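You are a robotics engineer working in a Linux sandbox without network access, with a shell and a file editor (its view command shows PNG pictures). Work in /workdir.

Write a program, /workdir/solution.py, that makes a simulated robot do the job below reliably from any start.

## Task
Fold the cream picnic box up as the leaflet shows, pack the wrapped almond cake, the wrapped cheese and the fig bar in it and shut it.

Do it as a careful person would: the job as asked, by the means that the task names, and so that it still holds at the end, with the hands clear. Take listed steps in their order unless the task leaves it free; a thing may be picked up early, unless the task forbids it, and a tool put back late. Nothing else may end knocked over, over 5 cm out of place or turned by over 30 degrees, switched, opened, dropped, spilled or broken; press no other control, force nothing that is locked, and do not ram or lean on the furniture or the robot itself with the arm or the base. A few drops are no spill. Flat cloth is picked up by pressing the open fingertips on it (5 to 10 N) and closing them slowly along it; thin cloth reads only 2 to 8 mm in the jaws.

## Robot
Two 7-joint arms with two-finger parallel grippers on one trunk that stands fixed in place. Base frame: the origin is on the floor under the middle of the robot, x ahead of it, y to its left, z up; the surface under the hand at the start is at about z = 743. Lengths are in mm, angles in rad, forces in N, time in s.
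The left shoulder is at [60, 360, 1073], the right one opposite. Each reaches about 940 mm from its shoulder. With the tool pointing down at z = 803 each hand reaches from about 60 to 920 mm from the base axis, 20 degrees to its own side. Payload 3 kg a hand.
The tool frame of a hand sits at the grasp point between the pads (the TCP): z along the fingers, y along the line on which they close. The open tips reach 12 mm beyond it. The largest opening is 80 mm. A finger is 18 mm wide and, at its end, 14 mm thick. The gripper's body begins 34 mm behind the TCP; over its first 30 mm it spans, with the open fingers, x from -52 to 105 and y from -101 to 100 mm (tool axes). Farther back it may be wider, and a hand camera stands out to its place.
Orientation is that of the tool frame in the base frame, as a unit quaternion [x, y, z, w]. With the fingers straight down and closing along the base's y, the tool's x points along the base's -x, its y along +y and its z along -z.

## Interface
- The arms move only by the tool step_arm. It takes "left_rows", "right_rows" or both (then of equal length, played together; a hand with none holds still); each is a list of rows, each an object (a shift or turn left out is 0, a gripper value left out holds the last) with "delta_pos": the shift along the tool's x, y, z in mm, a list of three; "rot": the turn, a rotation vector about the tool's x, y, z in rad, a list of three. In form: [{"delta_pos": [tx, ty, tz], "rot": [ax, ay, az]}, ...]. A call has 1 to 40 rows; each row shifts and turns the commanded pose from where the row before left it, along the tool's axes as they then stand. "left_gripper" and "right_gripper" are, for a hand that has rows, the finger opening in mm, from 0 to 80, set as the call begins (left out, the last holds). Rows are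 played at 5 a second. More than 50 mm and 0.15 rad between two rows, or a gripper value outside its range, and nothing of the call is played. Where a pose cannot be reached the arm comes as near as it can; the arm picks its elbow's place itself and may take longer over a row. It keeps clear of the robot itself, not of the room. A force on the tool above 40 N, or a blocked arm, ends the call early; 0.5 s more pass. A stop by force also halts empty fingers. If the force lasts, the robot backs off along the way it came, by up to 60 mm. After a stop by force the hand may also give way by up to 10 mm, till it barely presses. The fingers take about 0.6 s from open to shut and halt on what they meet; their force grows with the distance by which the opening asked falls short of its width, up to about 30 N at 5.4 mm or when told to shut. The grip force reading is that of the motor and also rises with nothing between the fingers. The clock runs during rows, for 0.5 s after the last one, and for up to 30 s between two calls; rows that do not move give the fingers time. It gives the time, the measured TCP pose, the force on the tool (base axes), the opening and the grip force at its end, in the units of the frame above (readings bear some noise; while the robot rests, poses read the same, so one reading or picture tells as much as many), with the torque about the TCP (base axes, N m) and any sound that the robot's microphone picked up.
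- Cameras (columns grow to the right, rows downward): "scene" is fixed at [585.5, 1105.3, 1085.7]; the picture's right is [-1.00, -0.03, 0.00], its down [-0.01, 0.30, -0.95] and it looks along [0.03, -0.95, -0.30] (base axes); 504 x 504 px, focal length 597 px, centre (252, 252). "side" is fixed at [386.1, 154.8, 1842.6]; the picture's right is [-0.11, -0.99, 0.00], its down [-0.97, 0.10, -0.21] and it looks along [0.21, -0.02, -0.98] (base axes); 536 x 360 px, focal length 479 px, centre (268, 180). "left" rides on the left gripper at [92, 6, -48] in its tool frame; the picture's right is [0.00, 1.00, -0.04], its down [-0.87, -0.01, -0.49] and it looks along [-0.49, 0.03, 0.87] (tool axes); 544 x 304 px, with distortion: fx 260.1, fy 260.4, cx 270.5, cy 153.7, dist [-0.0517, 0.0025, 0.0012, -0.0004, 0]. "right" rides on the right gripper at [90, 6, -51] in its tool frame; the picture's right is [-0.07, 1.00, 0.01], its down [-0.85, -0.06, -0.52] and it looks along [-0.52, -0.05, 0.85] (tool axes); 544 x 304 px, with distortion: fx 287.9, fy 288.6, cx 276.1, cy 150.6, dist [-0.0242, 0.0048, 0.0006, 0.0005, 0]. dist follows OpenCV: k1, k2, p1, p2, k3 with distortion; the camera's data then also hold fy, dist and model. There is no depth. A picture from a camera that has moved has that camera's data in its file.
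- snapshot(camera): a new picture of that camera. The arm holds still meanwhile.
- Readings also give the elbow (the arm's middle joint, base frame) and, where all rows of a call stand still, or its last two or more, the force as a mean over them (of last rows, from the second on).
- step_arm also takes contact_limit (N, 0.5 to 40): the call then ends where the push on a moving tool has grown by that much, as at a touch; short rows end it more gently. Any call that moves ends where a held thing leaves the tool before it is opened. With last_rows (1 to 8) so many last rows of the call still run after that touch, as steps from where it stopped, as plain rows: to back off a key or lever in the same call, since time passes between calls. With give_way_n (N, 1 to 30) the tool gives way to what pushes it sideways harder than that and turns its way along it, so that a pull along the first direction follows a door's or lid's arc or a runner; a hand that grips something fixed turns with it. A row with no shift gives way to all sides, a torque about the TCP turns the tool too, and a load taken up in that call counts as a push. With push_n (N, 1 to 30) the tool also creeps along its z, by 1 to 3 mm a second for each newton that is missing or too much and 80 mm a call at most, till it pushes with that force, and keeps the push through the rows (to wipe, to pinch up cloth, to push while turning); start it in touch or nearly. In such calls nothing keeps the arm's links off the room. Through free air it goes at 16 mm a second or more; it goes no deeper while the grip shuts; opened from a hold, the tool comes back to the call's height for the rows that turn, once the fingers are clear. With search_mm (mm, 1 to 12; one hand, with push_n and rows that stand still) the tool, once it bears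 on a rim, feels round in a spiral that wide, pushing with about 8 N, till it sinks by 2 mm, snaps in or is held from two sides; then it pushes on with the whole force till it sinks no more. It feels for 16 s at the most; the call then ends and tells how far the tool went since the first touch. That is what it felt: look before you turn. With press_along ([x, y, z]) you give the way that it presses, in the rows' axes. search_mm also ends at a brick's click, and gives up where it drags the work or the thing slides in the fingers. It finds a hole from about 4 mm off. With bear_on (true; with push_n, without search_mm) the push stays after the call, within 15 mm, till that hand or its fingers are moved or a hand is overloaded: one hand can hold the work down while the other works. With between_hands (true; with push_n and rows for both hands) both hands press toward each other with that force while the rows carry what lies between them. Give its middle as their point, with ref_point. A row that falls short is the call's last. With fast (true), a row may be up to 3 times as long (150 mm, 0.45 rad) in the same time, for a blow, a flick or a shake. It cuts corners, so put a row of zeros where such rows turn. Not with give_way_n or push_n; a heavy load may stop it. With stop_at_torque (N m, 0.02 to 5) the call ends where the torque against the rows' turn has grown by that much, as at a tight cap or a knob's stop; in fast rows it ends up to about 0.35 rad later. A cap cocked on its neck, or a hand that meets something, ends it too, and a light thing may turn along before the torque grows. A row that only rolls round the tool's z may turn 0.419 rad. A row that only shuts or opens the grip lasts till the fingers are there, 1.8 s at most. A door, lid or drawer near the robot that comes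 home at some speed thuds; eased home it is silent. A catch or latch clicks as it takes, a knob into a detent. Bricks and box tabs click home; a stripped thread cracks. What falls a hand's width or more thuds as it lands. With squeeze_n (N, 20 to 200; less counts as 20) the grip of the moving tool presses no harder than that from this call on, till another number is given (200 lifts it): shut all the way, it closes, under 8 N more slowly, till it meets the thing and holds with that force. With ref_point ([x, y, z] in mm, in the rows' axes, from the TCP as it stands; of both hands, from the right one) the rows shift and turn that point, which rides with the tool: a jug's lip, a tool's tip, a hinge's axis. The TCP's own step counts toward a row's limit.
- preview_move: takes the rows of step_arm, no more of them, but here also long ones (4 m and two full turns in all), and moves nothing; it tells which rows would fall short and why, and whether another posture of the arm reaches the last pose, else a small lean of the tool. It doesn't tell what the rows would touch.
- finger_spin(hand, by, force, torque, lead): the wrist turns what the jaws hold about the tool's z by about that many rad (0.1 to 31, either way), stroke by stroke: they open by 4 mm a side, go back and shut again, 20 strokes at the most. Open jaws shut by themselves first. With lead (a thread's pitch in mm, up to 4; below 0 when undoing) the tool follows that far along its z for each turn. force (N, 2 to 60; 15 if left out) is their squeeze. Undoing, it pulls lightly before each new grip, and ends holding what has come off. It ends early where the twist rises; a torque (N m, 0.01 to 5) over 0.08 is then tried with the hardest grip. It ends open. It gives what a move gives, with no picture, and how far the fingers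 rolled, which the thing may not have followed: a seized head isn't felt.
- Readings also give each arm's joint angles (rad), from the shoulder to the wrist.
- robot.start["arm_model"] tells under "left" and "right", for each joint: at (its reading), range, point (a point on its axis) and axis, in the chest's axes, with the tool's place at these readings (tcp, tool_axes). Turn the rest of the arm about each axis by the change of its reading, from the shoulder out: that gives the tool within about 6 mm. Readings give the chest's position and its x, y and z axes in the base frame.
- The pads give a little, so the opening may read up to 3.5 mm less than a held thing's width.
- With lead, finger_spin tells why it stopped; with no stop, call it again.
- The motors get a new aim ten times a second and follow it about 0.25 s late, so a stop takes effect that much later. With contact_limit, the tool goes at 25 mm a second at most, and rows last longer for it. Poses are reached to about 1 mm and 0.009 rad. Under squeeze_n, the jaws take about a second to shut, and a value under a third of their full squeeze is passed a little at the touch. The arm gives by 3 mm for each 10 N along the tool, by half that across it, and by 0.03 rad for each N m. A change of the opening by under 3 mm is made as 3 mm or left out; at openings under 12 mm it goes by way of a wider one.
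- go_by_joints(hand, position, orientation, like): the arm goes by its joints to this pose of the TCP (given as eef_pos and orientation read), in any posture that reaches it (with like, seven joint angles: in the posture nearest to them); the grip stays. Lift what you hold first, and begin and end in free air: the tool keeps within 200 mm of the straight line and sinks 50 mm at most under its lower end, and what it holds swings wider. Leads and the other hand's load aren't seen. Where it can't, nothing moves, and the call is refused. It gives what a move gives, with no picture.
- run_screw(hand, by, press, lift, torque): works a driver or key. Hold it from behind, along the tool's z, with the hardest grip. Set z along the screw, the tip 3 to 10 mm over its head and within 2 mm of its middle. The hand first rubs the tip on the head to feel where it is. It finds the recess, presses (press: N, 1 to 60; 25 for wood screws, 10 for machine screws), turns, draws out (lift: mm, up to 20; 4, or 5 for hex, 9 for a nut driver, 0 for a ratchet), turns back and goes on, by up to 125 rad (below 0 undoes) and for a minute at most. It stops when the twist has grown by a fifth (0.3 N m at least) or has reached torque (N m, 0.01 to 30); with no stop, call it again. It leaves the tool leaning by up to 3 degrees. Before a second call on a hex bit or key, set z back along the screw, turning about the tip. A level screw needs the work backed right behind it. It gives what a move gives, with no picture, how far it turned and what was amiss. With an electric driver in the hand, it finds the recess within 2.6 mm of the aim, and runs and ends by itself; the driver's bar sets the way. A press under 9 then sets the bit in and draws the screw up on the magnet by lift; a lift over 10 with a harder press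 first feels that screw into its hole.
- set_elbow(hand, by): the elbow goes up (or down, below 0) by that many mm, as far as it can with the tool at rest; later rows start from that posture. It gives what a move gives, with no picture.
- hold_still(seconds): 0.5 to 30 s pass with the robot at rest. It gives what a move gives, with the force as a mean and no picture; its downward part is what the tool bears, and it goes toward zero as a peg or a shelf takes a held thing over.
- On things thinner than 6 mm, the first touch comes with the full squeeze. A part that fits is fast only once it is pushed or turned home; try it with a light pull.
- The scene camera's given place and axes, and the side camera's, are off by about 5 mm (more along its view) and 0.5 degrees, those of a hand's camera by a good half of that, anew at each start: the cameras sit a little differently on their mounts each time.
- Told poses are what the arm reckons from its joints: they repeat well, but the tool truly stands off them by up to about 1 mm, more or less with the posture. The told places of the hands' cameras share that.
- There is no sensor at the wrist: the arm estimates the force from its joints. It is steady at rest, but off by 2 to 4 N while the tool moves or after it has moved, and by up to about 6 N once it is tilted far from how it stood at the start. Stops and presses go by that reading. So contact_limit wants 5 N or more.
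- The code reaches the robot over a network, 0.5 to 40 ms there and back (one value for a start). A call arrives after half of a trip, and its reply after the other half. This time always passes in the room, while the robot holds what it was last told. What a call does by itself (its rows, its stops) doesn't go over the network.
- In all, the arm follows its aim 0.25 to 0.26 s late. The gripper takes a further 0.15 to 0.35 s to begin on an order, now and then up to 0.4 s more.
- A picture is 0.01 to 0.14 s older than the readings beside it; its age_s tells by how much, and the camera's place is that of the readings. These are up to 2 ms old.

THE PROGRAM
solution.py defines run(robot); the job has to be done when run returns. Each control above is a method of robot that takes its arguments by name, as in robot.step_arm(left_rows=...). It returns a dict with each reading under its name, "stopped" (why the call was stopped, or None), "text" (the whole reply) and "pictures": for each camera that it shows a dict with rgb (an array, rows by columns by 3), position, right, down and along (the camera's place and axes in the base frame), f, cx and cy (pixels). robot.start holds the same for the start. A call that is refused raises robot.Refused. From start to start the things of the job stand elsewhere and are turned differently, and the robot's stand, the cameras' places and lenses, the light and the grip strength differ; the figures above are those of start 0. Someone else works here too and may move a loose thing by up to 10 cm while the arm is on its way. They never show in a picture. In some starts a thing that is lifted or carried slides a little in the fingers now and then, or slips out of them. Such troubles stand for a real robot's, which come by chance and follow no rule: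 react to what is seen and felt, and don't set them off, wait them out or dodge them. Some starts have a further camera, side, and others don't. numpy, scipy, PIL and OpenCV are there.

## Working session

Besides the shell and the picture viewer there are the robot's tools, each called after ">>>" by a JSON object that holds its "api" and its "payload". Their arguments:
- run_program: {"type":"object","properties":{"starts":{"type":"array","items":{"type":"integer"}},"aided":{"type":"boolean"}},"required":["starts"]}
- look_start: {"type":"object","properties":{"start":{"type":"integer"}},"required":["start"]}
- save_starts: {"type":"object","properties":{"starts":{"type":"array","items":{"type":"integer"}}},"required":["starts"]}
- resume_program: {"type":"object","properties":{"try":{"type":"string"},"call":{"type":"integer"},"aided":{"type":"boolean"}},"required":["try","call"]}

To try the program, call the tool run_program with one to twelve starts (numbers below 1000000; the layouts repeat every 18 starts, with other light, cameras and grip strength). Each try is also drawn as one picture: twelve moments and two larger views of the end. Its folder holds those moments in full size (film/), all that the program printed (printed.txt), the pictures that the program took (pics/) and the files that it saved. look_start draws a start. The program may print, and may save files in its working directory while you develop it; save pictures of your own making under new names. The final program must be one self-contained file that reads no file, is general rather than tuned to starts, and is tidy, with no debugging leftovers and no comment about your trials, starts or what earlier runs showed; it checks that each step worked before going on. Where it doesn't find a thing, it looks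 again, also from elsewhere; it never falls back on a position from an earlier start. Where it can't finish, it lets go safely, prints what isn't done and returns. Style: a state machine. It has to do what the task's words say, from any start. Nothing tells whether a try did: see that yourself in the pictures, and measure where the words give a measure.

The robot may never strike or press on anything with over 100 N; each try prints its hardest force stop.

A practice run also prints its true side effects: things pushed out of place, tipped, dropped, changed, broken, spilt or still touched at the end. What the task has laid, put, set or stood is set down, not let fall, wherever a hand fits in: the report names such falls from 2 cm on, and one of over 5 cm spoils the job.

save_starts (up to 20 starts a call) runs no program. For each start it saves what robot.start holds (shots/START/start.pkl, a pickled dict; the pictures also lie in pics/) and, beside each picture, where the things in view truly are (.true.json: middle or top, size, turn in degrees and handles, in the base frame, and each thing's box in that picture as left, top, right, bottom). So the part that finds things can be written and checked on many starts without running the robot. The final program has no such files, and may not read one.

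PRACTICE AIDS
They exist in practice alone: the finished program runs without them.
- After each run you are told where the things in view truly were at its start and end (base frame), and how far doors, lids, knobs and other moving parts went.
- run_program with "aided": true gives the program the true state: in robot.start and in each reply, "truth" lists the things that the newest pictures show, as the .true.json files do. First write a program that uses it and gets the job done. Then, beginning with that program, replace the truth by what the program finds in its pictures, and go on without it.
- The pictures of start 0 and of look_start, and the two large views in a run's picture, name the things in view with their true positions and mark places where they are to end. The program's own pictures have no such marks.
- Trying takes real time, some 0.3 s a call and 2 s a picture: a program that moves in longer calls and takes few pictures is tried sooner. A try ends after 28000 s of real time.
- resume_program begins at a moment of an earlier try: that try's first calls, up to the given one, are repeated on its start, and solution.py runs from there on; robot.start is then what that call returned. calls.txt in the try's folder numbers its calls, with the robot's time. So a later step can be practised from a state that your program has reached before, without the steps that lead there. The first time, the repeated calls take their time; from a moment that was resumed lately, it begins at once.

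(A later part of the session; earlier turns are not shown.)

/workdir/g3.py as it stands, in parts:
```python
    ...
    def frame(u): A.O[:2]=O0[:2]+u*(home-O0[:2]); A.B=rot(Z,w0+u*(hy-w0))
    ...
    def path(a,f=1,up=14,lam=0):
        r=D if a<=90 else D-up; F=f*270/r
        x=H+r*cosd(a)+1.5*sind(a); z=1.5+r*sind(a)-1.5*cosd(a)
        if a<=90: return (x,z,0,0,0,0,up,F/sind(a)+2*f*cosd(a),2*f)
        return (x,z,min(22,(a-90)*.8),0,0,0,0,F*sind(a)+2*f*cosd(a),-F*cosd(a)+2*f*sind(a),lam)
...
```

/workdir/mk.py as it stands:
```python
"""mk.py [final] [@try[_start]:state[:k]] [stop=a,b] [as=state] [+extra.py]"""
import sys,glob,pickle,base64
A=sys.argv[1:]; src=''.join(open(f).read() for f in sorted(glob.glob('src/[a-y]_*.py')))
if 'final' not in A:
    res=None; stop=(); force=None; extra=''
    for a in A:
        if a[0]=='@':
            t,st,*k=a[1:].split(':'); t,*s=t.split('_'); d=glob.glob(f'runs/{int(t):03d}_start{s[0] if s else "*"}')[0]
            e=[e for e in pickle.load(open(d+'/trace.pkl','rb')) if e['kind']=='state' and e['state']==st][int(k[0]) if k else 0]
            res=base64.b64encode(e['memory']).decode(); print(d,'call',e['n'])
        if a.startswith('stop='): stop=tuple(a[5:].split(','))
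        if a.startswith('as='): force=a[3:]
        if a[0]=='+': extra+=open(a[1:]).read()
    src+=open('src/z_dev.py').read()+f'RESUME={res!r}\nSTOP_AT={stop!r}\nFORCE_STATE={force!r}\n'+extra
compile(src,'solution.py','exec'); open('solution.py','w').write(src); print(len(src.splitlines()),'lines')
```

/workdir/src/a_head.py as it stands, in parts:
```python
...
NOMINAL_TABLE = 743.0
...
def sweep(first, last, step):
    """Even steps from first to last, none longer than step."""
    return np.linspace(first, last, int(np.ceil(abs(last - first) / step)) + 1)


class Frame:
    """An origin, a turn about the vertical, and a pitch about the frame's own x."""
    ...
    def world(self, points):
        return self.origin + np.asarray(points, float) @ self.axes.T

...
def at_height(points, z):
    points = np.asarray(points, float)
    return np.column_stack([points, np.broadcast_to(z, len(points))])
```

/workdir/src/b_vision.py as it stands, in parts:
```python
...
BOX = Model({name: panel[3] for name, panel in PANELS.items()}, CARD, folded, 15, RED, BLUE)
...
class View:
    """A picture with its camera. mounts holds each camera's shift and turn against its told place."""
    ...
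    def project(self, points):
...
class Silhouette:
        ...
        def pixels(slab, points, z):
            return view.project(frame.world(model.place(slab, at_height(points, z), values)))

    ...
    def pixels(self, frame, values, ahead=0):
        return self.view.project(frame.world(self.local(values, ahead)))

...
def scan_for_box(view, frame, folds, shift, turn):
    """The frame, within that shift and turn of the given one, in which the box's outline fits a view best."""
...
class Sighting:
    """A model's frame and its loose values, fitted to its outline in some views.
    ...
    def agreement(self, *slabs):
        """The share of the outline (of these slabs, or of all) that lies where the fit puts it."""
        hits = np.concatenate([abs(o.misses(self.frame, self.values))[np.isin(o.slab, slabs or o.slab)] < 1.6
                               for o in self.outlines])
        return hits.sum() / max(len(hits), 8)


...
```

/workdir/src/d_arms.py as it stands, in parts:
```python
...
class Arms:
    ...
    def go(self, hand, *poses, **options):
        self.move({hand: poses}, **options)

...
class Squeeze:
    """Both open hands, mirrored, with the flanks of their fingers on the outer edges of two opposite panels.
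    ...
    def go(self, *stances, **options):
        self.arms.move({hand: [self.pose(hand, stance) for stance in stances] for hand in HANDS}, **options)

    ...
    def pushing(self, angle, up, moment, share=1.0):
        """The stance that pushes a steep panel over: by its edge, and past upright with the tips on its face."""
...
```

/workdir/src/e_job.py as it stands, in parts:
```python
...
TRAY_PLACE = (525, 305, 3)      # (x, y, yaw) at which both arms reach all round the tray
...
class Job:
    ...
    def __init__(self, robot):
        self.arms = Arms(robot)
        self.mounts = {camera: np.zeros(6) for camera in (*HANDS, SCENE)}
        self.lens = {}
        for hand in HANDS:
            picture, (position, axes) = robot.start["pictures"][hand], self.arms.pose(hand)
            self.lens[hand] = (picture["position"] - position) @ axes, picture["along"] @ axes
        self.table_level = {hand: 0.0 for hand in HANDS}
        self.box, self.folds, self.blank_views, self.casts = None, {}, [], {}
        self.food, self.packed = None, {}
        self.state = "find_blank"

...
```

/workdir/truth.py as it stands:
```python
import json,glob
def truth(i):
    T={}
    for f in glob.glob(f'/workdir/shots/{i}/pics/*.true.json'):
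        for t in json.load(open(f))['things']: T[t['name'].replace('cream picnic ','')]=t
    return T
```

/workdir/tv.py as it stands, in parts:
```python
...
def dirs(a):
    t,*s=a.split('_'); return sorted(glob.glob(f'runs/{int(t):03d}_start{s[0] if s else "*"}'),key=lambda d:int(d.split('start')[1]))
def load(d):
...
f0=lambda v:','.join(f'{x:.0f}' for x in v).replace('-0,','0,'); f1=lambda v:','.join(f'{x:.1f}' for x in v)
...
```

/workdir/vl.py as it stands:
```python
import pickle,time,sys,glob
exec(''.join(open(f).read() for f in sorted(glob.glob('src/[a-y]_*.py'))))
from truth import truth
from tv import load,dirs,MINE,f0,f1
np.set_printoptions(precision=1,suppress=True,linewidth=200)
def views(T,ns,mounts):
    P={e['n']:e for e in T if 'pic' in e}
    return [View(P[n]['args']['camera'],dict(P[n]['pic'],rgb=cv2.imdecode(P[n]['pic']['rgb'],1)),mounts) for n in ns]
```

```bash
cd /workdir && python3 tv.py 56_2 fold_wings; python3 tv.py 56_7 fold_wings;  python3 tv.py 56_5 fold_sides; python3 tv.py 56_7 fold_sides
```

```text
133 fold_w:906 L(141,258,150.9)F(0,0,2)g60.0>59.8/0.0 B=27
134 fold_w:906 R(-140,256,148.9)F(0,2,-2)g60.0>59.5/0.1
135 fold_w:907 L(140,258,80.7)F(0,-1,3) R(-140,257,78.4)F(2,1,-2) B=26
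136 fold_w:908 L(140,258,19.2)F(-1,0,2) R(-140,257,17.2)F(3,1,-2) RB=89 box=573,153,774,32/16
137 fold_w:909 L(135,259,19.8)F(6,0,1) R(-135,257,16.7)F(-5,2,-2) box=573,153,776,32/17
138 fold_w:910 L(145,256,7.4)F(11,-2,1) R(-146,256,4.4)F(-10,3,-3) LB=94 B=25 Lid=-6 LW=1 RW=1 box=572,152,778,32/16
139 fold_w:916 L(145,257,3.4)F(25,0,1) R(-146,256,1.6)F(-25,-6,2) Lid=-5 LW=8 RW=10 box=572,154,778,32/19
140 fold_w:917 L(143,257,3.8)F(28,0,1) R(-146,256,1.7)F(-28,-5,1) Lid=-2 LW=13 RW=15 box=570,154,784,32/22
141 fold_w:918 L(119,255,27.4)F(6,1,0) R(-121,255,25.3)F(-4,0,-1) Lid=0 LW=63 RW=68 box=571,155,789,32/25
142 fold_w:919 L(74,256,14.2)F(5,-1,5) R(-75,254,9.9)F(-4,2,-1) B=26 LW=70 RW=170 box=593,169,794,32/26
143 fold_w:919 RW=171 box=594,169,794,32/26
144 fold_w:919 L(92,255,31.8)F(1,0,2) R(-92,253,27.2)F(2,1,-2) B=25 LW=52 RW=139 box=599,173,789,32/25
145 fold_w:921 L(92,235,85.1)F(0,-1,1) R(-92,233,82.4)F(1,2,1) B=24 Lid=-3 LW=48 RW=99 box=605,161,746,30/0
146 fold_w:922 L(148,196,179.9)F(-1,-1,1) R(-148,194,176.8)F(2,1,-2) RW=93 box=600,168,746,24/0
147 survey:633 L(80,323,260.1)F(0,-1,0)g80.0>79.7/0.0 R(-63,-48,228.8)F(2,1,-2)g80.0>79.7/0.0
133 fold_w:906 L(140,258,151.1)F(0,0,-0)g60.0>60.0/0.1 B=27
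134 fold_w:906 R(-140,258,148.6)F(1,0,1)g60.0>59.8/0.0
135 fold_w:907 L(140,258,80.7)F(1,1,0) R(-141,257,79.5)F(0,0,0)
136 fold_w:908 L(140,258,19.1)F(0,0,0) R(-141,257,17.5)F(1,1,1) RB=88 B=26 box=573,153,770,32/17
137 fold_w:909 L(135,258,19.2)F(6,0,-1) R(-135,258,17.9)F(-4,0,1) Lid=-3 box=573,152,769,32/16
138 fold_w:910 L(145,255,7.2)F(10,0,-1) R(-146,255,4.3)F(-9,0,-1) B=25 Lid=-6 LW=1 RW=1 box=572,152,774,32/17
139 fold_w:916 L(144,256,2.8)F(23,1,0) R(-146,256,1.6)F(-28,-5,6) Lid=-5 LW=10 RW=10 box=570,154,774,32/19
140 fold_w:917 L(144,256,2.2)F(26,3,-1) R(-146,257,1.7)F(-29,-5,5) Lid=-2 LW=14 RW=14 box=569,154,779,31/22
141 fold_w:918 L(120,254,26.1)F(6,0,-0) R(-120,254,26.0)F(-6,-1,-1) B=26 Lid=0 LW=65 RW=65 box=570,155,785,32/26
142 fold_w:919 L(74,255,13.6)F(4,1,4) R(-75,255,12.9)F(-1,0,5) LW=154 RW=152 box=570,156,785,32/26
143 fold_w:919 RW=153
144 fold_w:919 L(92,254,29.9)F(1,0,-1) R(-92,254,27.7)F(2,-1,-0) LW=110 RW=109 box=571,156,785,32/26
145 fold_w:921 L(92,233,84.4)F(1,1,-1) R(-92,233,82.8)F(2,2,-1) B=25 Lid=-2 LW=104 RW=104 box=576,149,755,32/8
146 fold_w:922 L(148,196,179.2)F(-2,1,-2) R(-148,195,177.4)F(2,2,0) B=27 LW=89 RW=88 box=577,148,741,32/0
147 survey:633 L(64,339,248.9)F(1,0,-1)g80.0>80.0/0.1 R(-40,-65,218.2)F(1,3,0)g80.0>80.0/0.0
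10 fold_s:686 L(99,200,200.9)F(1,0,0) R(-170,-91,60.1)F(1,1,0)
11 fold_s:687 R(-162,-0,20.4)F(0,-1,3)
12 fold_s:688 L(161,0,19.9)F(1,0,-0)
14 fold_s:690 L(161,0,4.0)F(2,0,1) R(-162,-0,4.3)F(-2,1,-0)
15 fold_s:691 L(162,-0,3.0)F(2,0,1) R(-162,-1,3.1)F(0,2,1)
16 fold_s:691 L(161,0,1.3)F(2,1,4) R(-161,0,1.6)F(1,-1,5)
17 fold_s:691 L(161,0,1.3)F(1,1,6) R(-161,1,1.6)F(0,-1,6)
18 fold_s:691 L(161,0,1.3)F(-1,2,10) R(-161,1,1.6)F(-1,-2,11)
19 fold_s:695 L(161,0,0.2)F(2,0,2) R(-162,1,1.7)F(1,1,1)
20 fold_s:698 L(155,2,5.0)F(11,0,-2) R(-157,0,5.6)F(-8,0,-1) B=-1 box=571,84,742,5/0
21 fold_s:699 L(127,217,4.5)F(10,0,-0) R(-185,229,7.0)F(-9,-1,1) box=523,303,743,3/0
23 fold_s:703 L(156,-0,7.7)F(16,1,-2) R(-160,1,9.5)F(-15,0,0) L=3 R=2 LB=1 RB=1 F=1 box=523,304,756,3/1
24 fold_s:710 L(152,0,5.2)F(30,3,1) R(-159,3,6.8)F(-29,-3,3) L=18 R=17 B=1 box=522,305,740,2/1
25 fold_s:711 L(126,-1,31.7)F(11,1,3) R(-128,1,36.0)F(-6,0,3) L=72 R=59 B=0 box=519,304,738,3/0
26 fold_s:712 L(78,-1,25.2)F(7,-1,0) R(-82,2,34.1)F(-7,0,10) L=141 R=103 LF=-8 LB=-8 F=0 box=503,303,738,3/0
27 fold_s:712 R(-81,3,32.1)F(-4,3,7) L=144 LF=-16 LB=-17
28 fold_s:712 L(128,-1,31.2)F(1,1,-0) R(-129,1,37.9)F(3,0,7) L=136 R=58 LF=-4 LB=-4 box=456,299,738,3/0
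29 fold_s:713 L(146,-1,127.8)F(0,0,-0) R(-148,-0,130.9)F(-1,1,1) L=83 box=448,298,738,3/0
30 survey:633 L(26,183,193.4)F(1,1,-0)g80.0>80.0/0.0 R(-14,-192,195.4)F(1,1,1)g80.0>80.0/0.1
<< SETBACK the box does not look as expected
10 fold_s:686 L(101,201,200.6)F(-1,1,-0) R(-169,-90,60.1)F(2,2,2)
11 fold_s:687 R(-161,-0,20.2)F(-1,0,-0)
12 fold_s:688 L(163,0,20.3)F(-1,-1,-0)
14 fold_s:690 L(162,1,4.4)F(0,-1,1) R(-161,0,3.8)F(0,2,1)
15 fold_s:691 L(163,1,2.2)F(1,-1,0) R(-160,0,2.8)F(0,2,1)
16 fold_s:691 L(163,1,1.2)F(0,0,0) R(-161,0,1.1)F(1,2,1)
17 fold_s:691 L(162,1,-0.2)F(0,1,1) R(-160,0,0.2)F(1,2,2)
18 fold_s:691 L(162,1,-0.3)F(-1,1,5) R(-160,0,0.1)F(1,1,5)
19 fold_s:691 L(162,0,-0.1)F(-1,1,6)
20 fold_s:695 L(162,1,1.1)F(1,0,-0) R(-161,0,1.4)F(1,2,2)
21 fold_s:698 L(156,1,6.0)F(9,0,-2) R(-156,1,5.4)F(-9,1,0) B=-1 box=533,280,746,11/0
22 fold_s:699 L(151,5,6.6)F(10,0,-1) R(-159,46,5.8)F(-8,1,-3) box=525,303,746,3/0
24 fold_s:703 L(157,-0,9.9)F(14,2,-1) R(-158,1,7.2)F(-13,1,-2) L=2 R=2 LB=1 RB=1 F=1 box=525,303,758,3/2
25 fold_s:710 L(154,2,7.6)F(28,1,1) R(-158,3,4.2)F(-28,-1,1) L=13 R=18 B=2 box=523,305,743,3/2
26 fold_s:711 L(128,1,33.8)F(9,2,4) R(-127,2,35.3)F(-6,2,3) L=69 R=63 B=0 box=523,304,741,3/0
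27 fold_s:712 L(79,-0,26.3)F(3,0,4) R(-80,1,27.9)F(-4,0,4) L=136 R=132 LF=-1 LB=-1 RB=0 F=0 box=522,304,741,3/0
28 fold_s:712 LF=-2 LB=-3
29 fold_s:712 L(130,0,32.5)F(-1,0,0) R(-129,-0,33.3)F(1,2,-0) L=78 R=76 LF=-1 LB=-1 box=523,304,741,3/0
30 fold_s:713 L(147,0,127.7)F(1,1,-1) R(-147,0,129.5)F(1,1,0)
31 survey:633 L(-27,192,187.3)F(2,0,0)g80.0>80.0/0.1 R(5,-193,189.1)F(0,1,-0)g80.0>80.0/0.1
```

```bash
cd /workdir && cat > x1.py <<'E'
def overfold(self, top, end, up, moment):
    for a in sweep(66, top, 6): self.go(self.pushing(a, up, moment))
    raise Quit
Squeeze.overfold=overfold
E
python3 mk.py @56_2:fold_wings +x1.py
```

```text
runs/056_start2 call 132
1125 lines
```

>>> {"api": "resume_program", "payload": {"try": "056_start2", "call": 132, "aided": true}}

```text
start 2: the program ran to its end; ended at 309 s after 24 calls; force stops 0; side effects: wj box right dust is still touched; wj box left dust is still touched; picture: runs/057_start2/film.png
truly, at the start (base frame, mm): cream picnic box middle [593.0, 171.0, 748.0], turned 9.0 degrees; wrapped almond cake middle [553.0, -179.0, 767.0], turned 14.0 degrees; cream picnic box inside top [592.0, 172.0, 749.0], turned 9.0 degrees; wrapped cheese middle [643.0, -174.0, 767.0], turned -87.0 degrees; fig bar middle [727.0, -145.0, 765.0], turned 78.0 degrees; cream picnic box back wall middle [572.0, 296.0, 748.0], turned to -0.0 degrees (shut 90.0, open 0.0); cream picnic box right back ear middle [693.0, 315.0, 748.0], turned to 0.0 degrees (shut 90.0, open 0.0); cream picnic box lid middle [553.0, 417.0, 748.0], turned to 0.0 degrees (shut 90.0, open 0.0); cream picnic box left back ear middle [452.0, 276.0, 748.0], turned to 0.0 degrees (shut 90.0, open 0.0); cream picnic box right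 side middle [713.0, 190.0, 748.0], turned to 0.0 degrees (shut 90.0, open 0.0); cream picnic box right lid wing middle [663.0, 438.0, 748.0], turned to 0.0 degrees (shut 90.0, open 0.0); cream picnic box left side middle [472.0, 151.0, 748.0], turned to 0.0 degrees (shut 90.0, open 0.0); cream picnic box left lid wing middle [441.0, 402.0, 748.0], turned to 0.0 degrees (shut 90.0, open 0.0); picnic serving board middle [638.0, -172.0, 752.0], turned 95.0 degrees; cream picnic box front wall middle [613.0, 45.0, 748.0], turned to -0.0 degrees (shut 90.0, open 0.0); cream picnic box lid flap middle [534.0, 533.0, 748.0], turned to 0.0 degrees (shut 90.0, open 0.0)
truly, at the end (base frame, mm): cream picnic box middle [571.0, 157.0, 792.0], turned 32.0 degrees; wrapped almond cake middle [553.0, -179.0, 767.0], turned 14.0 degrees; cream picnic box inside top [570.0, 159.0, 792.0], turned 32.0 degrees; wrapped cheese middle [643.0, -174.0, 767.0], turned -87.0 degrees; fig bar middle [727.0, -145.0, 765.0], turned 78.0 degrees; cream picnic box left lid wing middle [379.0, 324.0, 758.0], turned to 150.6 degrees (shut 90.0, open 0.0); cream picnic box right lid wing middle [505.0, 402.0, 757.0], turned to 153.2 degrees (shut 90.0, open 0.0); cream picnic box lid middle [444.0, 360.0, 748.0], turned to -0.0 degrees (shut 90.0, open 0.0); cream picnic box lid flap middle [387.0, 453.0, 765.0], turned to 53.9 degrees (shut 90.0, open 0.0); cream picnic box right back ear middle [576.0, 278.0, 772.0], turned to 89.1 degrees (shut 90.0, open 0.0); cream picnic box left back ear middle [461.0, 204.0, 774.0], turned to 94.3 degrees (shut 90.0, open 0.0); cream picnic box back wall middle [509.0, 257.0, 748.0], turned to 25.5 degrees (shut 90.0, open 0.0); cream picnic box left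 side middle [483.0, 115.0, 815.0], turned to 88.8 degrees (shut 90.0, open 0.0); cream picnic box right side middle [647.0, 218.0, 815.0], turned to 89.2 degrees (shut 90.0, open 0.0); cream picnic box left front ear middle [554.0, 55.0, 858.0], turned to 89.6 degrees (shut 90.0, open 0.0); cream picnic box right front ear middle [669.0, 127.0, 857.0], turned to 89.6 degrees (shut 90.0, open 0.0)
truly, parts that move: cream picnic box back wall turns from 90 (shut) to 0 (open) degrees: -0 at the start, -0.9 to 27 on the way, 25.5 at the end; cream picnic box right back ear turns from 90 (shut) to 0 (open) degrees: 0 at the start, 0 to 155.3 on the way, 89.1 at the end; cream picnic box lid turns from 90 (shut) to 0 (open) degrees: 0 at the start, -5.6 to 11 on the way, -0 at the end; cream picnic box left back ear turns from 90 (shut) to 0 (open) degrees: 0 at the start, -0.9 to 164.7 on the way, 94.3 at the end; cream picnic box right side turns from 90 (shut) to 0 (open) degrees: 0 at the start, 0 to 131.4 on the way, 89.2 at the end; cream picnic box right lid wing turns from 90 (shut) to 0 (open) degrees: 0 at the start, 0 to 153.2 on the way, 153.2 at the end; cream picnic box left side turns from 90 (shut) to 0 (open) degrees: 0 at the start, 0 to 135 on the way, 88.8 at the end; cream picnic box left lid wing turns from 90 (shut) to 0 (open) degrees: 0 at the start, 0 to 150.6 on the way, 150.6 at the end
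```

```bash
cd /workdir && python3 tv.py 57 140 200
```

```text
140 fold_w:917 L(144,256,3.2)F(28,1,2) R(-146,257,1.7)F(-27,-4,2) Lid=0 LW=14 RW=14 box=569,155,786,32/23
141 fold_w:918 L(120,255,27.3)F(7,0,1) R(-121,255,25.8)F(-4,0,-1) LW=64 RW=66 box=571,155,788,32/25
142 fold_w:919 L(118,256,28.0)F(6,-1,2) R(-119,254,26.4)F(-5,2,1) LW=67 RW=69 box=572,155,789,32/25
143 fold_w:919 L(114,256,29.8)F(6,0,1) R(-115,255,28.2)F(-4,3,0) LW=73 RW=75 box=572,155,788,32/25
144 fold_w:919 L(109,255,31.1)F(5,0,0) R(-110,254,28.9)F(-6,3,1) LW=77 RW=83 box=573,156,789,32/25
145 fold_w:919 L(105,255,31.9)F(5,-1,1) R(-106,254,29.9)F(-3,0,-1) B=26 Lid=-1 LW=83 RW=90 box=573,155,789,32/25
146 fold_w:919 L(100,255,32.3)F(6,0,1) R(-102,254,30.3)F(-5,1,-2) LW=91 RW=94 box=571,154,788,32/25
147 fold_w:919 L(96,255,31.8)F(6,-1,2) R(-98,255,29.4)F(-5,2,0) LW=96 RW=104 box=573,155,788,32/25
148 fold_w:919 L(93,255,30.6)F(4,-1,4) R(-95,254,28.8)F(-6,1,-2) Lid=0 LW=102 RW=110 box=572,155,790,32/26
149 fold_w:919 L(90,255,28.8)F(6,0,4) R(-91,254,27.4)F(-5,3,-1) LW=108 RW=115
150 fold_w:919 L(87,256,26.7)F(6,-1,3) R(-89,255,25.8)F(-4,1,-0) LW=113 RW=122 box=572,155,789,32/26
151 fold_w:919 L(84,256,25.3)F(6,-1,4) R(-85,255,24.9)F(-4,2,1) LW=120 RW=126 box=572,155,790,32/26
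152 fold_w:919 L(82,256,23.4)F(6,-2,4) R(-82,255,23.2)F(-4,1,2) LW=127 RW=132
153 fold_w:919 L(80,256,21.4)F(6,-1,4) R(-80,255,21.2)F(-3,1,4) LW=133 RW=137
154 fold_w:919 L(77,256,19.2)F(4,0,3) R(-78,255,19.1)F(-1,2,3) LW=138 RW=143
155 fold_w:919 L(75,256,16.5)F(5,1,4) R(-76,255,17.1)F(0,1,4) LW=144 RW=148
156 fold_w:919 L(74,256,14.0)F(5,0,4) R(-74,255,14.2)F(-1,0,2) LW=151 RW=153
```

```bash
cd /workdir && cat > av.py <<'E'
from tv import *
T=load(dirs(sys.argv[1])[0]); h=sys.argv[2]; a,b=int(sys.argv[3]),int(sys.argv[4]); o=[]
for e in T:
    if e['kind']=='call' and h+'_rows' in e['args'] and a<=e['n']<=b:
        l=e['last']; p,R=e['aim'][h]; d=np.array(l[h+'_eef_pos'])-p; r=np.degrees((Rot.from_quat(l[h+'_orientation'])*Rot.from_matrix(R).inv()).as_rotvec())
        o.append(f"{e['n']}{e['stack'][-1][0][:4]}({f1(d)}|{f1(r)})")
print(*o)
E
python3 av.py 56_1 right 60 135; python3 av.py 56_7 right 85 115; python3 - <<'E'
import sys; sys.path.insert(0,'/workdir')
from tv import *
import os; os.chdir('/workdir')
T=load(dirs('56_1')[0])
for e in T:
    if e['kind']=='call' and e['n'] in (100,): print(e['last']['text'][:1500])
E
```

```text
60fold(-0.3,-1.1,-0.4|-0.0,0.1,-0.3) 62fold(-0.4,-2.0,-1.0|-0.0,0.1,-0.3) 63insp(-0.4,-1.6,-0.6|0.1,0.1,-0.1) 65insp(0.5,-1.5,-0.9|-0.0,0.2,-0.2) 68rais(0.5,-0.6,-0.5|0.3,-0.0,-0.2) 70rais(0.3,-1.0,-1.0|0.2,-0.0,-0.2) 71rais(0.6,-2.0,-1.6|0.1,-0.1,-0.4) 72rais(0.5,-2.8,-2.0|0.1,-0.0,-0.2) 73rais(0.9,-3.9,-1.7|-0.0,-0.1,-0.4) 75rais(-0.1,-4.0,-1.3|0.1,-0.1,-0.4) 76insp(-0.8,-2.8,-1.3|0.1,-0.1,-0.2) 78insp(-0.1,-2.8,-1.0|-0.1,0.0,-0.3) 81roll(-0.2,-2.5,-0.9|0.2,0.0,-0.3) 82roll(0.3,-2.8,-0.6|0.2,0.2,-0.3) 83roll(-0.2,-2.8,-0.8|0.1,0.3,-0.3) 84roll(0.2,-2.2,6.1|-0.5,-0.3,-0.3) 85roll(0.5,-2.4,0.7|0.6,-0.1,-0.1) 86roll(0.7,-2.5,0.7|0.3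,-0.2,-0.1) 87roll(0.7,-2.6,0.6|0.3,0.1,-0.1) 88roll(0.3,-3.3,0.9|0.5,0.1,-0.1) 89roll(0.7,-2.5,0.7|0.1,-0.1,-0.1) 90roll(0.0,-3.4,0.4|0.2,-0.1,-0.1) 91roll(0.5,-3.3,0.3|0.3,-0.1,-0.1) 92roll(0.7,-2.8,2.0|0.6,-0.1,-0.1) 93roll(0.4,-2.1,0.7|0.4,-0.0,-0.1) 94lock(0.2,-2.2,0.8|0.6,-0.1,0.1) 95lock(-0.3,-2.5,2.0|1.2,-0.3,0.2) 96lock(-0.5,-3.6,-0.6|-0.7,0.1,0.1) 98lock(-0.1,-2.1,1.1|1.4,-0.2,0.1) 99lock(0.4,-3.0,-0.6|0.2,0.1,-0.2) 100lock(0.2,-2.4,4.9|0.5,0.0,-0.0) 101lock(0.2,-2.5,5.0|0.5,0.0,-0.0) 102lock(0.3,-3.7,-0.2|0.1,-0.1,-0.0) 105surv(-0.1,-3.7,-0.1|0.1,-0.1,-0.2) 109pinc(0.7,-3.1,0.0|0.2,0.2,-0.0) 110pinc(0.8,-3.8,-1.1|0.1,0.2,-0.3) 111pinc(0.6,-3.6,-0.1|0.2,0.2,-0.2) 113fold(0.0,-3.6,-0.4|0.4,-0.0,-0.4) 119fold(0.2,-4.3,0.2|0.1,-0.1,0.0) 127fold(0.1,-4.2,-0.5|0.2,0.1,-0.1) 128fold(0.1,-4.3,-0.7|0.3,-0.0,-0.1) 129surv(0.3,-4.2,-0.6|0.2,-0.1,0.0) 134fold(-0.3,-3.8,-0.6|-0.0,0.2,-0.2) 135fold(0.3,-3.3,0.0|0.0,0.2,0.0)
85roll(1.5,-0.9,0.7|0.2,-0.3,-0.0) 86roll(1.7,-1.3,0.5|0.2,0.1,-0.0) 87roll(1.6,-1.2,0.2|0.3,0.0,-0.0) 88roll(1.3,-0.9,0.2|0.1,-0.3,-0.0) 89roll(1.7,-1.4,-0.0|-0.0,0.1,-0.0) 90roll(1.3,-1.1,0.1|0.1,0.1,-0.0) 91roll(1.7,-1.5,-0.1|0.2,0.1,-0.0) 92roll(1.9,-1.1,1.1|0.3,-0.2,-0.0) 93roll(2.3,-0.9,0.7|0.4,-0.0,0.1) 94lock(2.4,-1.0,2.5|0.4,0.0,-0.0) 95lock(0.4,-1.1,2.4|0.6,0.0,-0.0) 96lock(-0.6,-2.0,-0.4|-0.7,-0.1,-0.3) 98lock(-0.2,0.3,0.9|1.2,0.2,-0.3) 99lock(-0.4,-0.4,-0.3|0.0,-0.1,-0.2) 100lock(0.0,0.5,4.5|0.3,0.0,-0.1) 101lock(-0.1,0.4,4.6|0.3,0.0,-0.1) 102lock(0.0,-0.4,-0.2|-0.1,-0.2,-0.1) 105surv(-0.2,-0.7,-0.0|-0.1,0.3,-0.3) 109pinc(0.3,-0.0,0.0|0.0,0.0,0.1) 110pinc(-0.5,-0.3,-0.2|0.1,0.0,-0.1) 111pinc(-0.6,-0.3,-0.4|0.1,0.0,0.0) 113fold(-0.9,0.1,-0.3|-0.1,0.2,-0.4)
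t: 200.2
left_eef_pos: [617.2, 370.4, 789.4]
left_orientation: [0.686, 0.716, -0.098, 0.086]
left_ft_force: [1.5, -0.3, 0.3]
left_moment: [0.05, 0.17, 0.18]
left_finger_gap: 2.7
left_gripper_force: 32.4
left_joint angles: [-0.031, 0.534, -0.017, 2.126, 0.517, 0.567, -2.025]
left_elbow: [292.1, 369.1, 1302.9]
right_eef_pos: [477.1, 199.6, 770.4]
right_orientation: [1.0, 0.022, 0.0, -0.004]
right_ft_force: [-4.2, -3.8, 9.5]
right_moment: [0.37, -0.39, 0.19]
right_finger_gap: 20.2
right_gripper_force: 0.0
right_joint angles: [0.347, 1.07, 0.733, 1.506, -0.841, 0.895, -1.822]
right_elbow: [330.2, -204.0, 1171.0]
right joints allow a turn about the tool's z of: [4.712, -1.92]
chest position: [-0.3, -0.1, 1073.0]
chest axes: [[1.0, 0.0, 0.0002], [0.0, 1.0, 0.0001], [-0.0002, -0.0001, 1.0]]
```

```bash
cd /workdir && cat > t.py <<'E'
from tv import *
for d in dirs('56')+dirs('55'):
  T=load(d)
  if len(T)<200: continue
  for h in ('left','right'):
    o=[]
    for e in T:
        if e['kind']=='call' and h+'_rows' in e['args'] and e['stack'][-1][0] in('survey','inspect_front','withdraw'):
            l=e['last']; p,R=e['aim'][h]; dd=np.array(l[h+'_eef_pos'])-p
            o.append(f"{e['n']}({f0(dd)})")
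    print(d[5:],h[0],*o[::2])
E
python3 t.py; python3 av.py 56_1 right 0 60;  python3 av.py 56_1 right 160 180
```

```text
056_start1 l 2(0,0,0) 31(-1,0,0) 105(-1,0,-1) 147(-1,2,0)
056_start1 r 2(-1,0,1) 31(0,-1,0) 63(0,-2,-1) 76(-1,-3,-1) 105(0,-4,-0) 147(0,-3,-2)
056_start2 l 2(0,0,-0) 31(-1,0,-1) 105(0,0,1) 147(-1,1,2) 355(-1,1,1)
056_start2 r 2(1,0,-0) 31(0,0,0) 63(0,-1,-1) 76(0,-1,-1) 105(0,-1,-0) 147(0,1,-0) 355(0,1,1)
056_start6 l 2(0,0,0) 32(-1,0,-1) 106(-1,0,-1) 148(-2,1,0) 360(0,0,-0)
056_start6 r 2(0,0,1) 32(0,0,-0) 64(-1,-1,-1) 77(0,-1,-1) 106(0,-1,-0) 148(1,-1,-2) 360(-1,0,-2)
056_start7 l 2(0,1,-0) 31(-2,-1,-1) 105(-1,0,0) 147(-2,0,1) 346(-1,0,-0)
056_start7 r 2(1,0,-1) 31(0,0,0) 63(1,-1,-1) 76(0,-1,-1) 105(0,-1,-0) 147(0,1,-1) 346(-1,0,2)
056_start11 l 2(0,-1,0) 31(-3,0,-0) 105(-2,-1,-1) 147(-2,0,-0) 347(-2,0,-0)
056_start11 r 2(0,-1,0) 31(1,0,-1) 63(1,-1,-2) 76(1,-1,-1) 105(1,-1,-1) 147(1,0,-1) 347(0,0,-4)
055_start9 l 2(0,1,1) 33(-2,1,-0) 110(0,0,0) 152(-1,1,2) 299(-1,1,1)
055_start9 r 2(0,0,0) 33(0,0,0) 65(0,-1,-1) 78(-1,-1,-1) 110(1,0,-0) 152(1,1,-1) 299(2,1,-1)
055_start16 l 2(0,0,-0) 22(0,-1,-1) 51(-1,-2,-1) 128(-1,-1,-2) 170(-3,0,-1) 337(0,0,-0)
055_start16 r 2(0,0,-1) 22(0,0,0) 51(0,-1,-1) 83(0,-1,-1) 96(0,-1,-1) 128(1,-2,-1) 170(1,-2,-3) 337(-1,0,-0)
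2surv(-0.5,-0.1,0.9|0.1,-0.0,0.0) 6surv(-0.4,0.0,0.5|-0.0,-0.1,-0.3) 10fold(-0.8,-0.3,0.6|0.1,-0.1,-0.0) 11fold(0.0,-0.2,0.7|0.0,0.0,-0.0) 14fold(-0.2,-0.3,1.3|0.0,0.0,-0.0) 15fold(0.1,-0.1,0.3|0.0,0.0,-0.0) 16fold(-0.1,-0.1,0.8|0.0,0.0,-0.0) 17fold(-0.1,-0.1,1.2|0.0,0.0,-0.0) 18fold(-0.1,0.2,2.7|0.1,-0.1,-0.0) 19fold(-0.3,0.8,4.1|0.1,-0.2,-0.1) 20fold(0.3,-0.3,0.8|-0.1,0.0,-0.0) 21fold(-5.0,0.1,-1.0|-0.2,0.5,0.1) 22fold(-5.1,0.1,-0.5|0.1,0.3,0.3) 24fold(-6.9,0.9,-1.5|-0.1,0.1,-0.0) 25fold(-15.7,1.7,-2.5|0.2,0.7,-0.3) 26fold(-2.8,1.5,2.6|0.3,-0.1,-0.0) 27fold(-1.5,0.5,2.2|0.1,0.3,-0.1) 29fold(-0.2,-0.7,-0.2|0.1,0.0,-0.0) 30fold(0.2,-1.2,-0.2|0.2,0.0,-0.0) 31surv(0.1,-1.3,0.2|0.1,-0.0,0.3) 35pinc(0.0,-0.7,-0.1|-0.0,-0.1,-0.4) 36pinc(0.1,-0.3,-0.0|0.0,-0.0,-0.3) 37pinc(0.1,-0.2,0.4|0.0,-0.2,-0.3) 46fold(0.1,-0.2,0.4|0.0,-0.0,-0.3) 47fold(0.2,-0.4,0.4|0.0,-0.0,-0.3) 48surv(-0.5,-0.8,0.0|0.1,0.2,-0.1) 55fold(-0.4,-0.3,0.1|0.1,-0.2,-0.3) 56fold(0.3,-1.0,-0.1|-0.0,0.1,-0.3) 58fold(0.4,-0.5,0.4|-0.0,-0.1,-0.3) 59fold(-0.1,-0.9,0.6|-0.0,0.1,-0.2) 60fold(-0.3,-1.1,-0.4|-0.0,0.1,-0.3)
160find(-1.0,-2.8,-1.6|0.0,0.2,-0.1) 162pick(-1.1,-3.3,-1.9|0.0,0.2,-0.1) 163pick(-0.7,-3.5,-2.7|0.0,0.2,-0.1) 164pick(-0.7,-3.6,-2.3|0.0,0.2,-0.1) 165pick(-0.6,-3.6,-2.3|0.0,0.2,-0.1) 166pick(-0.7,-3.6,-2.3|0.0,0.2,-0.1) 167pick(-0.7,-3.6,-2.3|0.0,0.2,-0.1) 168pick(-0.6,-3.6,-2.3|0.0,0.2,-0.1) 169pick(-0.6,-3.6,-2.3|0.0,0.2,-0.1) 170pick(-0.6,-3.6,-2.3|0.0,0.2,-0.1) 171pick(-0.7,-3.6,-2.3|0.0,0.2,-0.1) 172pick(-0.7,-3.6,-2.3|0.0,0.2,-0.1) 173pick(-0.6,-3.6,-2.3|0.0,0.2,-0.1) 174pick(-0.7,-3.6,-2.3|0.0,0.2,-0.1) 175pick(-0.7,-3.6,-2.3|0.0,0.2,-0.1) 176pick(-0.7,-3.6,-2.3|0.0,0.2,-0.1) 177pick(-0.7,-3.6,-2.3|0.0,0.2,-0.1) 178pick(-0.7,-3.6,-2.3|0.0,0.2,-0.1) 179pick(-0.7,-3.6,-2.3|0.0,0.2,-0.1) 180pick(-0.6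,-3.6,-2.3|0.0,0.2,-0.1)
```

```bash
cd /workdir && cat > t.py <<'E'
import glob,json,numpy as np
for s in sorted(map(int,[d[6:] for d in glob.glob('shots/*') if d[6:].isdigit()]),key=lambda s:(s%18,s)):
    t={}
    for f in glob.glob(f'shots/{s}/**/*.true.json',recursive=True):
        j=json.load(open(f)); j=j if isinstance(j,list) else j.get('things',j)
        for x in j: t[x['name']]=x
    o=[s%18,s]
    for k,x in t.items():
        if k.startswith('cream picnic box ') or 'wrapped' in k or 'fig' in k: continue
        c=x.get('centre') or x.get('top')
        o.append(f"{k[-9:]}({c[0]:.0f},{c[1]:.0f},{x.get('yaw',0):.0f})")
        if 'leaf' in k:
            a=np.radians(x['yaw']+90); n=np.array([np.cos(a),np.sin(a)]); o.append(f"{x['size']} d={(np.array([750,435])-c[:2])@n:.0f}")
    print(*o)
E
python3 t.py
```

```text
0 0 icnic box(586,234,11) ing board(594,-148,143)
0 18 icnic box(586,234,11) ing board(594,-148,143)
1 1 icnic box(617,280,8) ing board(667,-130,74)
2 2 icnic box(593,171,9) ing board(638,-172,95)
3 3 icnic box(482,212,6) ing board(510,-172,50)
3 21 icnic box(482,212,6) x leaflet(819,354,-70) [420.0, 193.0, 265.0] d=-37
3 39 icnic box(482,213,6) x leaflet(819,355,-70) [420.0, 193.0, 265.0] d=-37 ing board(510,-172,50)
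4 4 icnic box(516,189,22) ing board(586,-198,-153)
5 5 icnic box(572,84,5) ing board(618,-367,-88)
6 6 icnic box(578,199,4) ing board(757,-183,-28)
7 7 icnic box(533,279,11)
8 8 icnic box(568,99,54) ing board(543,-235,91)
8 26 icnic box(568,99,54) ing board(543,-235,91) x leaflet(928,159,-94) [420.0, 193.0, 265.0] d=-197
8 44 icnic box(568,99,54) ing board(543,-235,91)
9 9 icnic box(612,226,-3)
10 10 icnic box(609,181,21) ing board(724,-228,70) x leaflet(942,191,-98) [420.0, 193.0, 265.0] d=-224
11 11 icnic box(653,129,-4) ing board(565,-167,-103)
11 1001 icnic box(653,129,-4) ing board(565,-167,-103)
12 12 icnic box(651,251,10) ing board(671,-119,133)
12 1002 icnic box(651,251,10) ing board(671,-119,133)
13 13 icnic box(675,243,18) ing board(650,-179,-32)
14 14 icnic box(536,297,13) ing board(644,-157,-92)
15 15 icnic box(526,208,16) ing board(625,-125,83)
16 16 icnic box(630,238,-27) ing board(597,-168,165)
16 34 icnic box(630,238,-27) ing board(597,-168,165)
17 17 icnic box(499,102,29) ing board(689,-265,-102)
17 35 icnic box(499,102,29) ing board(689,-265,-102)
17 5003 icnic box(499,102,29) ing board(689,-265,-102)
```

View /workdir/runs/056_start3/film.png

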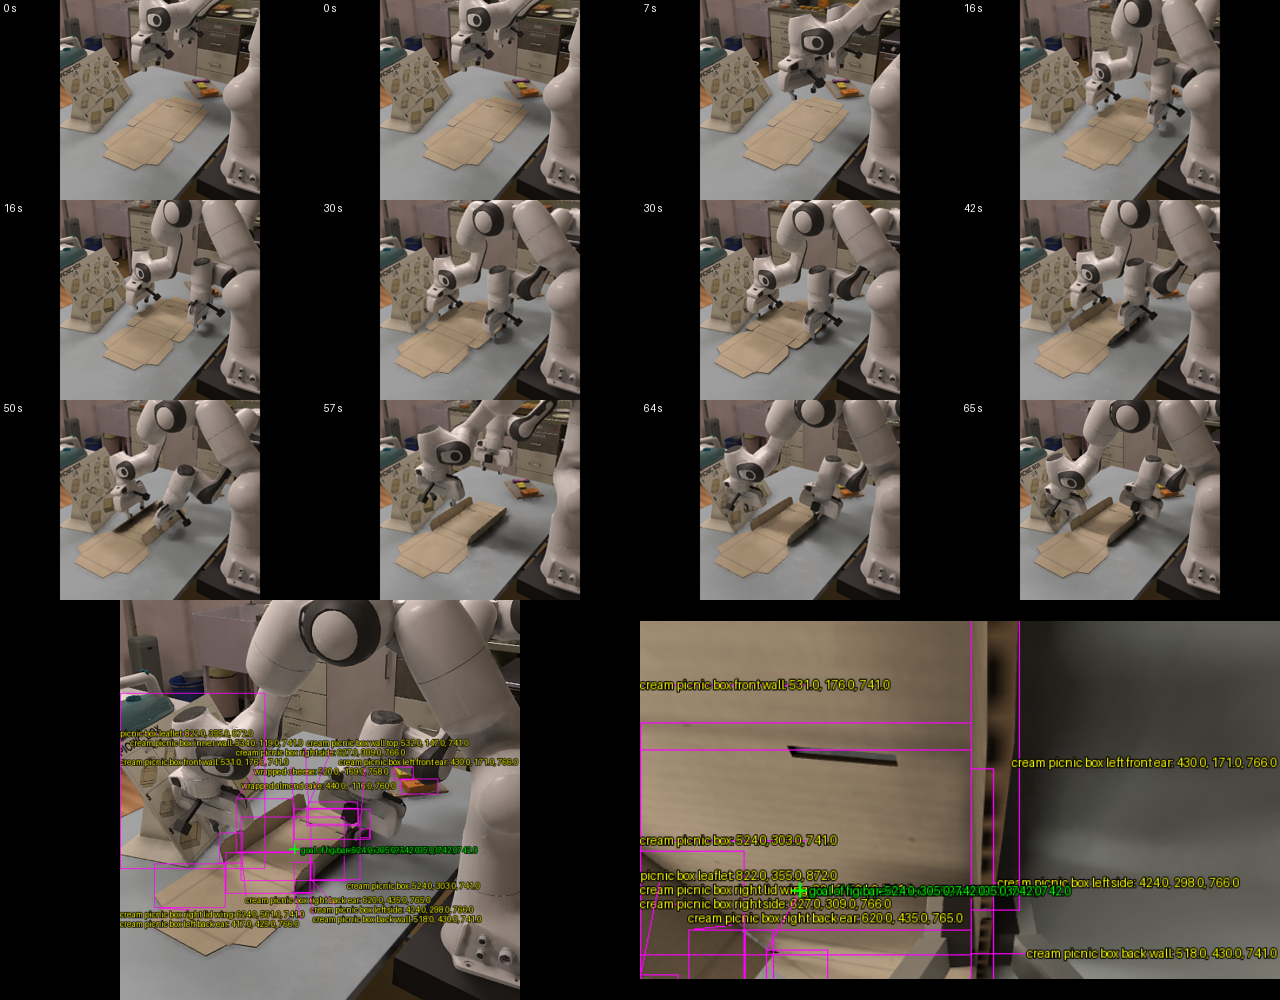

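```bash
cd /workdir && python3 tv.py 56_3 36 40; cat > t.py <<'E'
from vl import *
ims=[]
for s in range(18):
    st=pickle.load(open(f'shots/{s}/start.pkl','rb')); m={'scene':np.zeros(6)}
    v=View('scene',st['pictures']['scene'],m)
    g=np.stack(np.broadcast_arrays(*np.ogrid[1050:250:-4,800:-300:-4],743),-1)
    px=v.project(g).astype(np.float32); im=cv2.remap(v.rgb,px[...,0],px[...,1],cv2.INTER_LINEAR); im=np.clip(im*1.2,0,255).astype(np.uint8)
    P=lambda p:np.array([((800-q[1])/4,(1050-q[0])/4) for q in p]).astype(np.int32)
    F=Frame((*TRAY_PLACE[:2],743),TRAY_PLACE[2])
    cv2.polylines(im,[P(F.world(at_height([(-148,-210),(148,-210),(148,388),(-148,388)],0)))],True,(255,0,0))
    cv2.circle(im,tuple(P([(750,435)])[0].tolist()),2,(0,0,255),-1)
    cv2.putText(im,str(s),(3,190),0,.5,(255,255,0)); ims.append(im)
ims+=[0*im]*2
cv2.imwrite('v/a.png',np.vstack([np.hstack(ims[i:i+5]) for i in range(0,20,5)])[...,::-1])
E
python3 t.py
```

```text
36 pinch:728 R(-101,-60,28.4)F(-1,1,0)
37 pinch:729 R(-101,-60,28.6)F(-1,0,1)g0.0>3.0/22.7 L=80 box=524,303,739,3/0
38 fold_e:741 L(131,124,89.4)F(0,0,-1)g0.0>0.0/18.0
39 fold_e:742 L(132,124,58.7)F(0,0,1) STOP row 4 (left hand): the force on the tool passed its limit at 40 N 
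<< SETBACK stopped in row 4 (left hand): the force on the tool passed its limit at 40 N (the readings are from after the stop); the commanded pose is now the measured one
```

View /workdir/v/a.png

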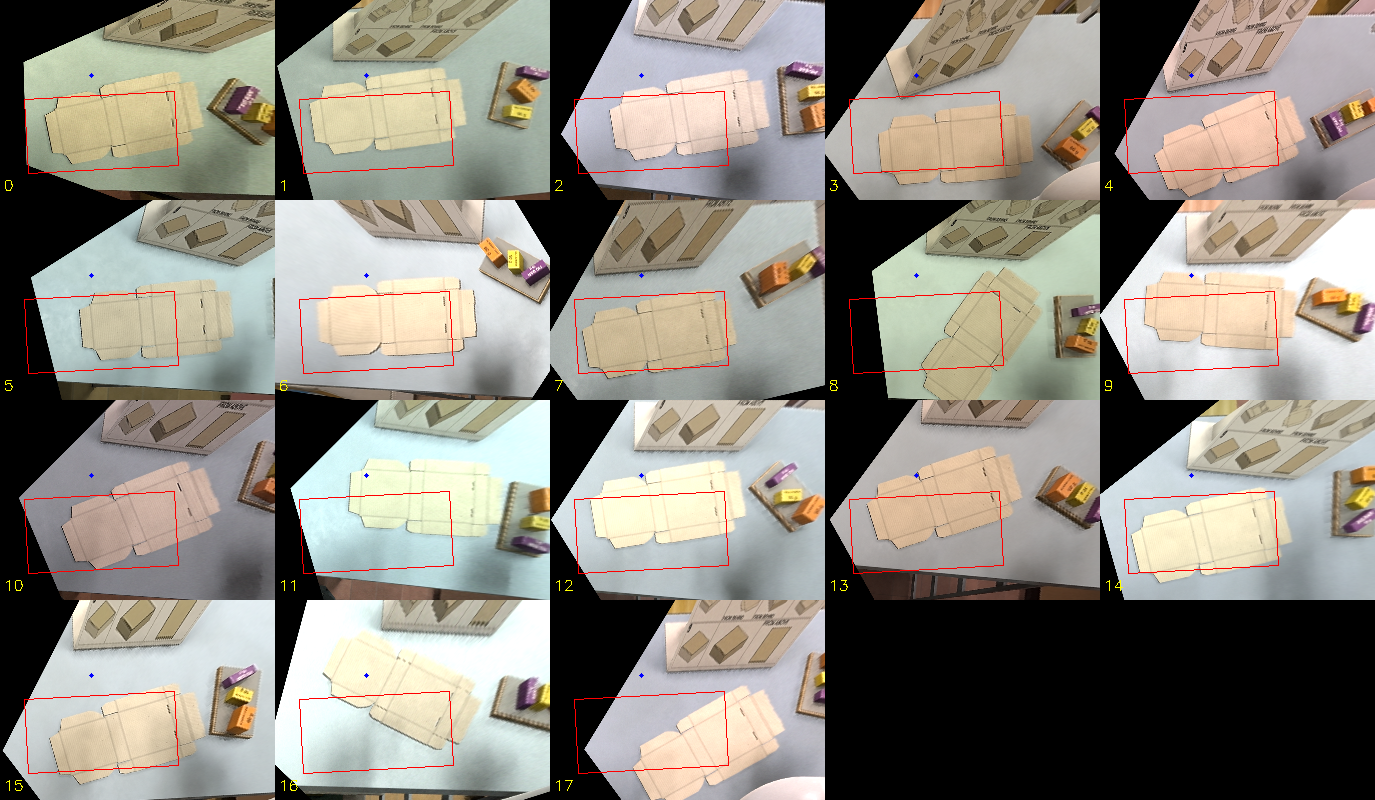

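```bash
cd /workdir && cat > t.py <<'E'
from vl import *
for s in list(range(19))+[21,26,34,35,39,44,1001,1002,5003]:
    st=pickle.load(open(f'shots/{s}/start.pkl','rb')); m={'scene':np.zeros(6)}
    v=View('scene',st['pictures']['scene'],m)
    if s==4: v=views(load(dirs('56_4')[0]),[1],m)[0]
    t=time.time(); F=scan_for_box(v, Frame((570, 190, NOMINAL_TABLE), 0), {}, 240, 88); t1=time.time()-t
    S=Sighting([v],BOX,F,{}); S2=Sighting([v],BOX,F,{},height_doubt=10)
    print(s,f0(F.origin),round(F.yaw),f0(S.frame.origin),round(S.frame.yaw),round(S.agreement(),2),f0(S2.frame.origin),round(S2.agreement(),2),end=' | ')
    if s==4:
        im=v.rgb.astype(np.uint8).copy(); im=cv2.resize(im,None,fx=2,fy=2)
        for o in S.outlines:
            for p,q in zip(o.pixels(S.frame,{}),o.found): cv2.circle(im,tuple((p*2+1).astype(int).tolist()),1,(0,255,0) if np.isfinite(q[0]) else (255,0,0),-1)
        cv2.imwrite('v/a.png',im[400:950,100:900,::-1])
E
python3 t.py
```

```text
0 594,226,743 12 593,226,743 11 0.98 593,228,744 0.97 | 1 618,274,743 8 614,268,743 8 0.97 613,272,747 0.98 | 2 594,166,743 8 597,168,743 9 0.81 591,173,751 1.0 | 3 474,202,743 4 477,196,743 5 0.97 478,195,741 0.96 | 4 510,202,743 24 510,198,743 22 0.46 516,189,731 0.99 | 5 570,94,743 4 576,90,743 5 0.9 577,85,739 0.98 | 6 582,214,743 4 585,214,743 3 0.79 581,208,747 0.93 | 7 534,274,743 12 529,279,743 10 0.68 534,270,736 0.98 | 8 558,142,743 56 556,134,743 55 0.42 571,101,722 0.89 | 9 606,238,743 -4 607,234,743 -4 0.97 611,229,739 0.99 | 10 606,166,743 20 615,165,743 21 0.93 614,167,745 0.93 | 11 654,118,743 -4 660,115,743 -4 0.97 661,112,741 0.97 | 12 642,250,743 8 642,246,743 9 0.95 645,243,740 1.0 | 13 678,238,743 16 682,243,743 18 0.97 685,239,739 0.99 | 14 522,286,743 12 524,281,743 13 0.8 522,286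,748 0.91 | 15 534,214,743 16 534,210,743 16 0.99 535,209,742 1.0 | 16 654,226,743 -28 657,229,743 -26 0.81 635,238,754 1.0 | 17 498,94,743 28 506,96,743 29 0.98 506,95,742 0.98 | 18 594,226,743 12 587,228,743 11 1.0 590,222,740 1.0 | 21 486,202,743 4 487,205,743 5 0.47 485,225,730 1.0 | 26 546,46,743 52 552,57,743 54 0.44 577,105,723 0.93 | 34 642,226,743 -28 648,227,743 -26 0.79 638,240,753 0.99 | 35 510,94,743 28 508,101,743 29 0.68 513,113,733 0.95 | 39 474,214,743 4 472,217,743 5 1.0 474,215,741 1.0 | 44 546,130,743 56 541,125,743 54 0.43 563,86,723 0.9 | 1001 642,142,743 -4 646,138,743 -4 0.94 649,131,739 0.94 | 1002 654,238,743 8 655,238,743 10 1.0 657,237,742 0.98 | 5003 510,94,743 28 508,102,743 29 1.0 512,110,739 1.0 | 
```

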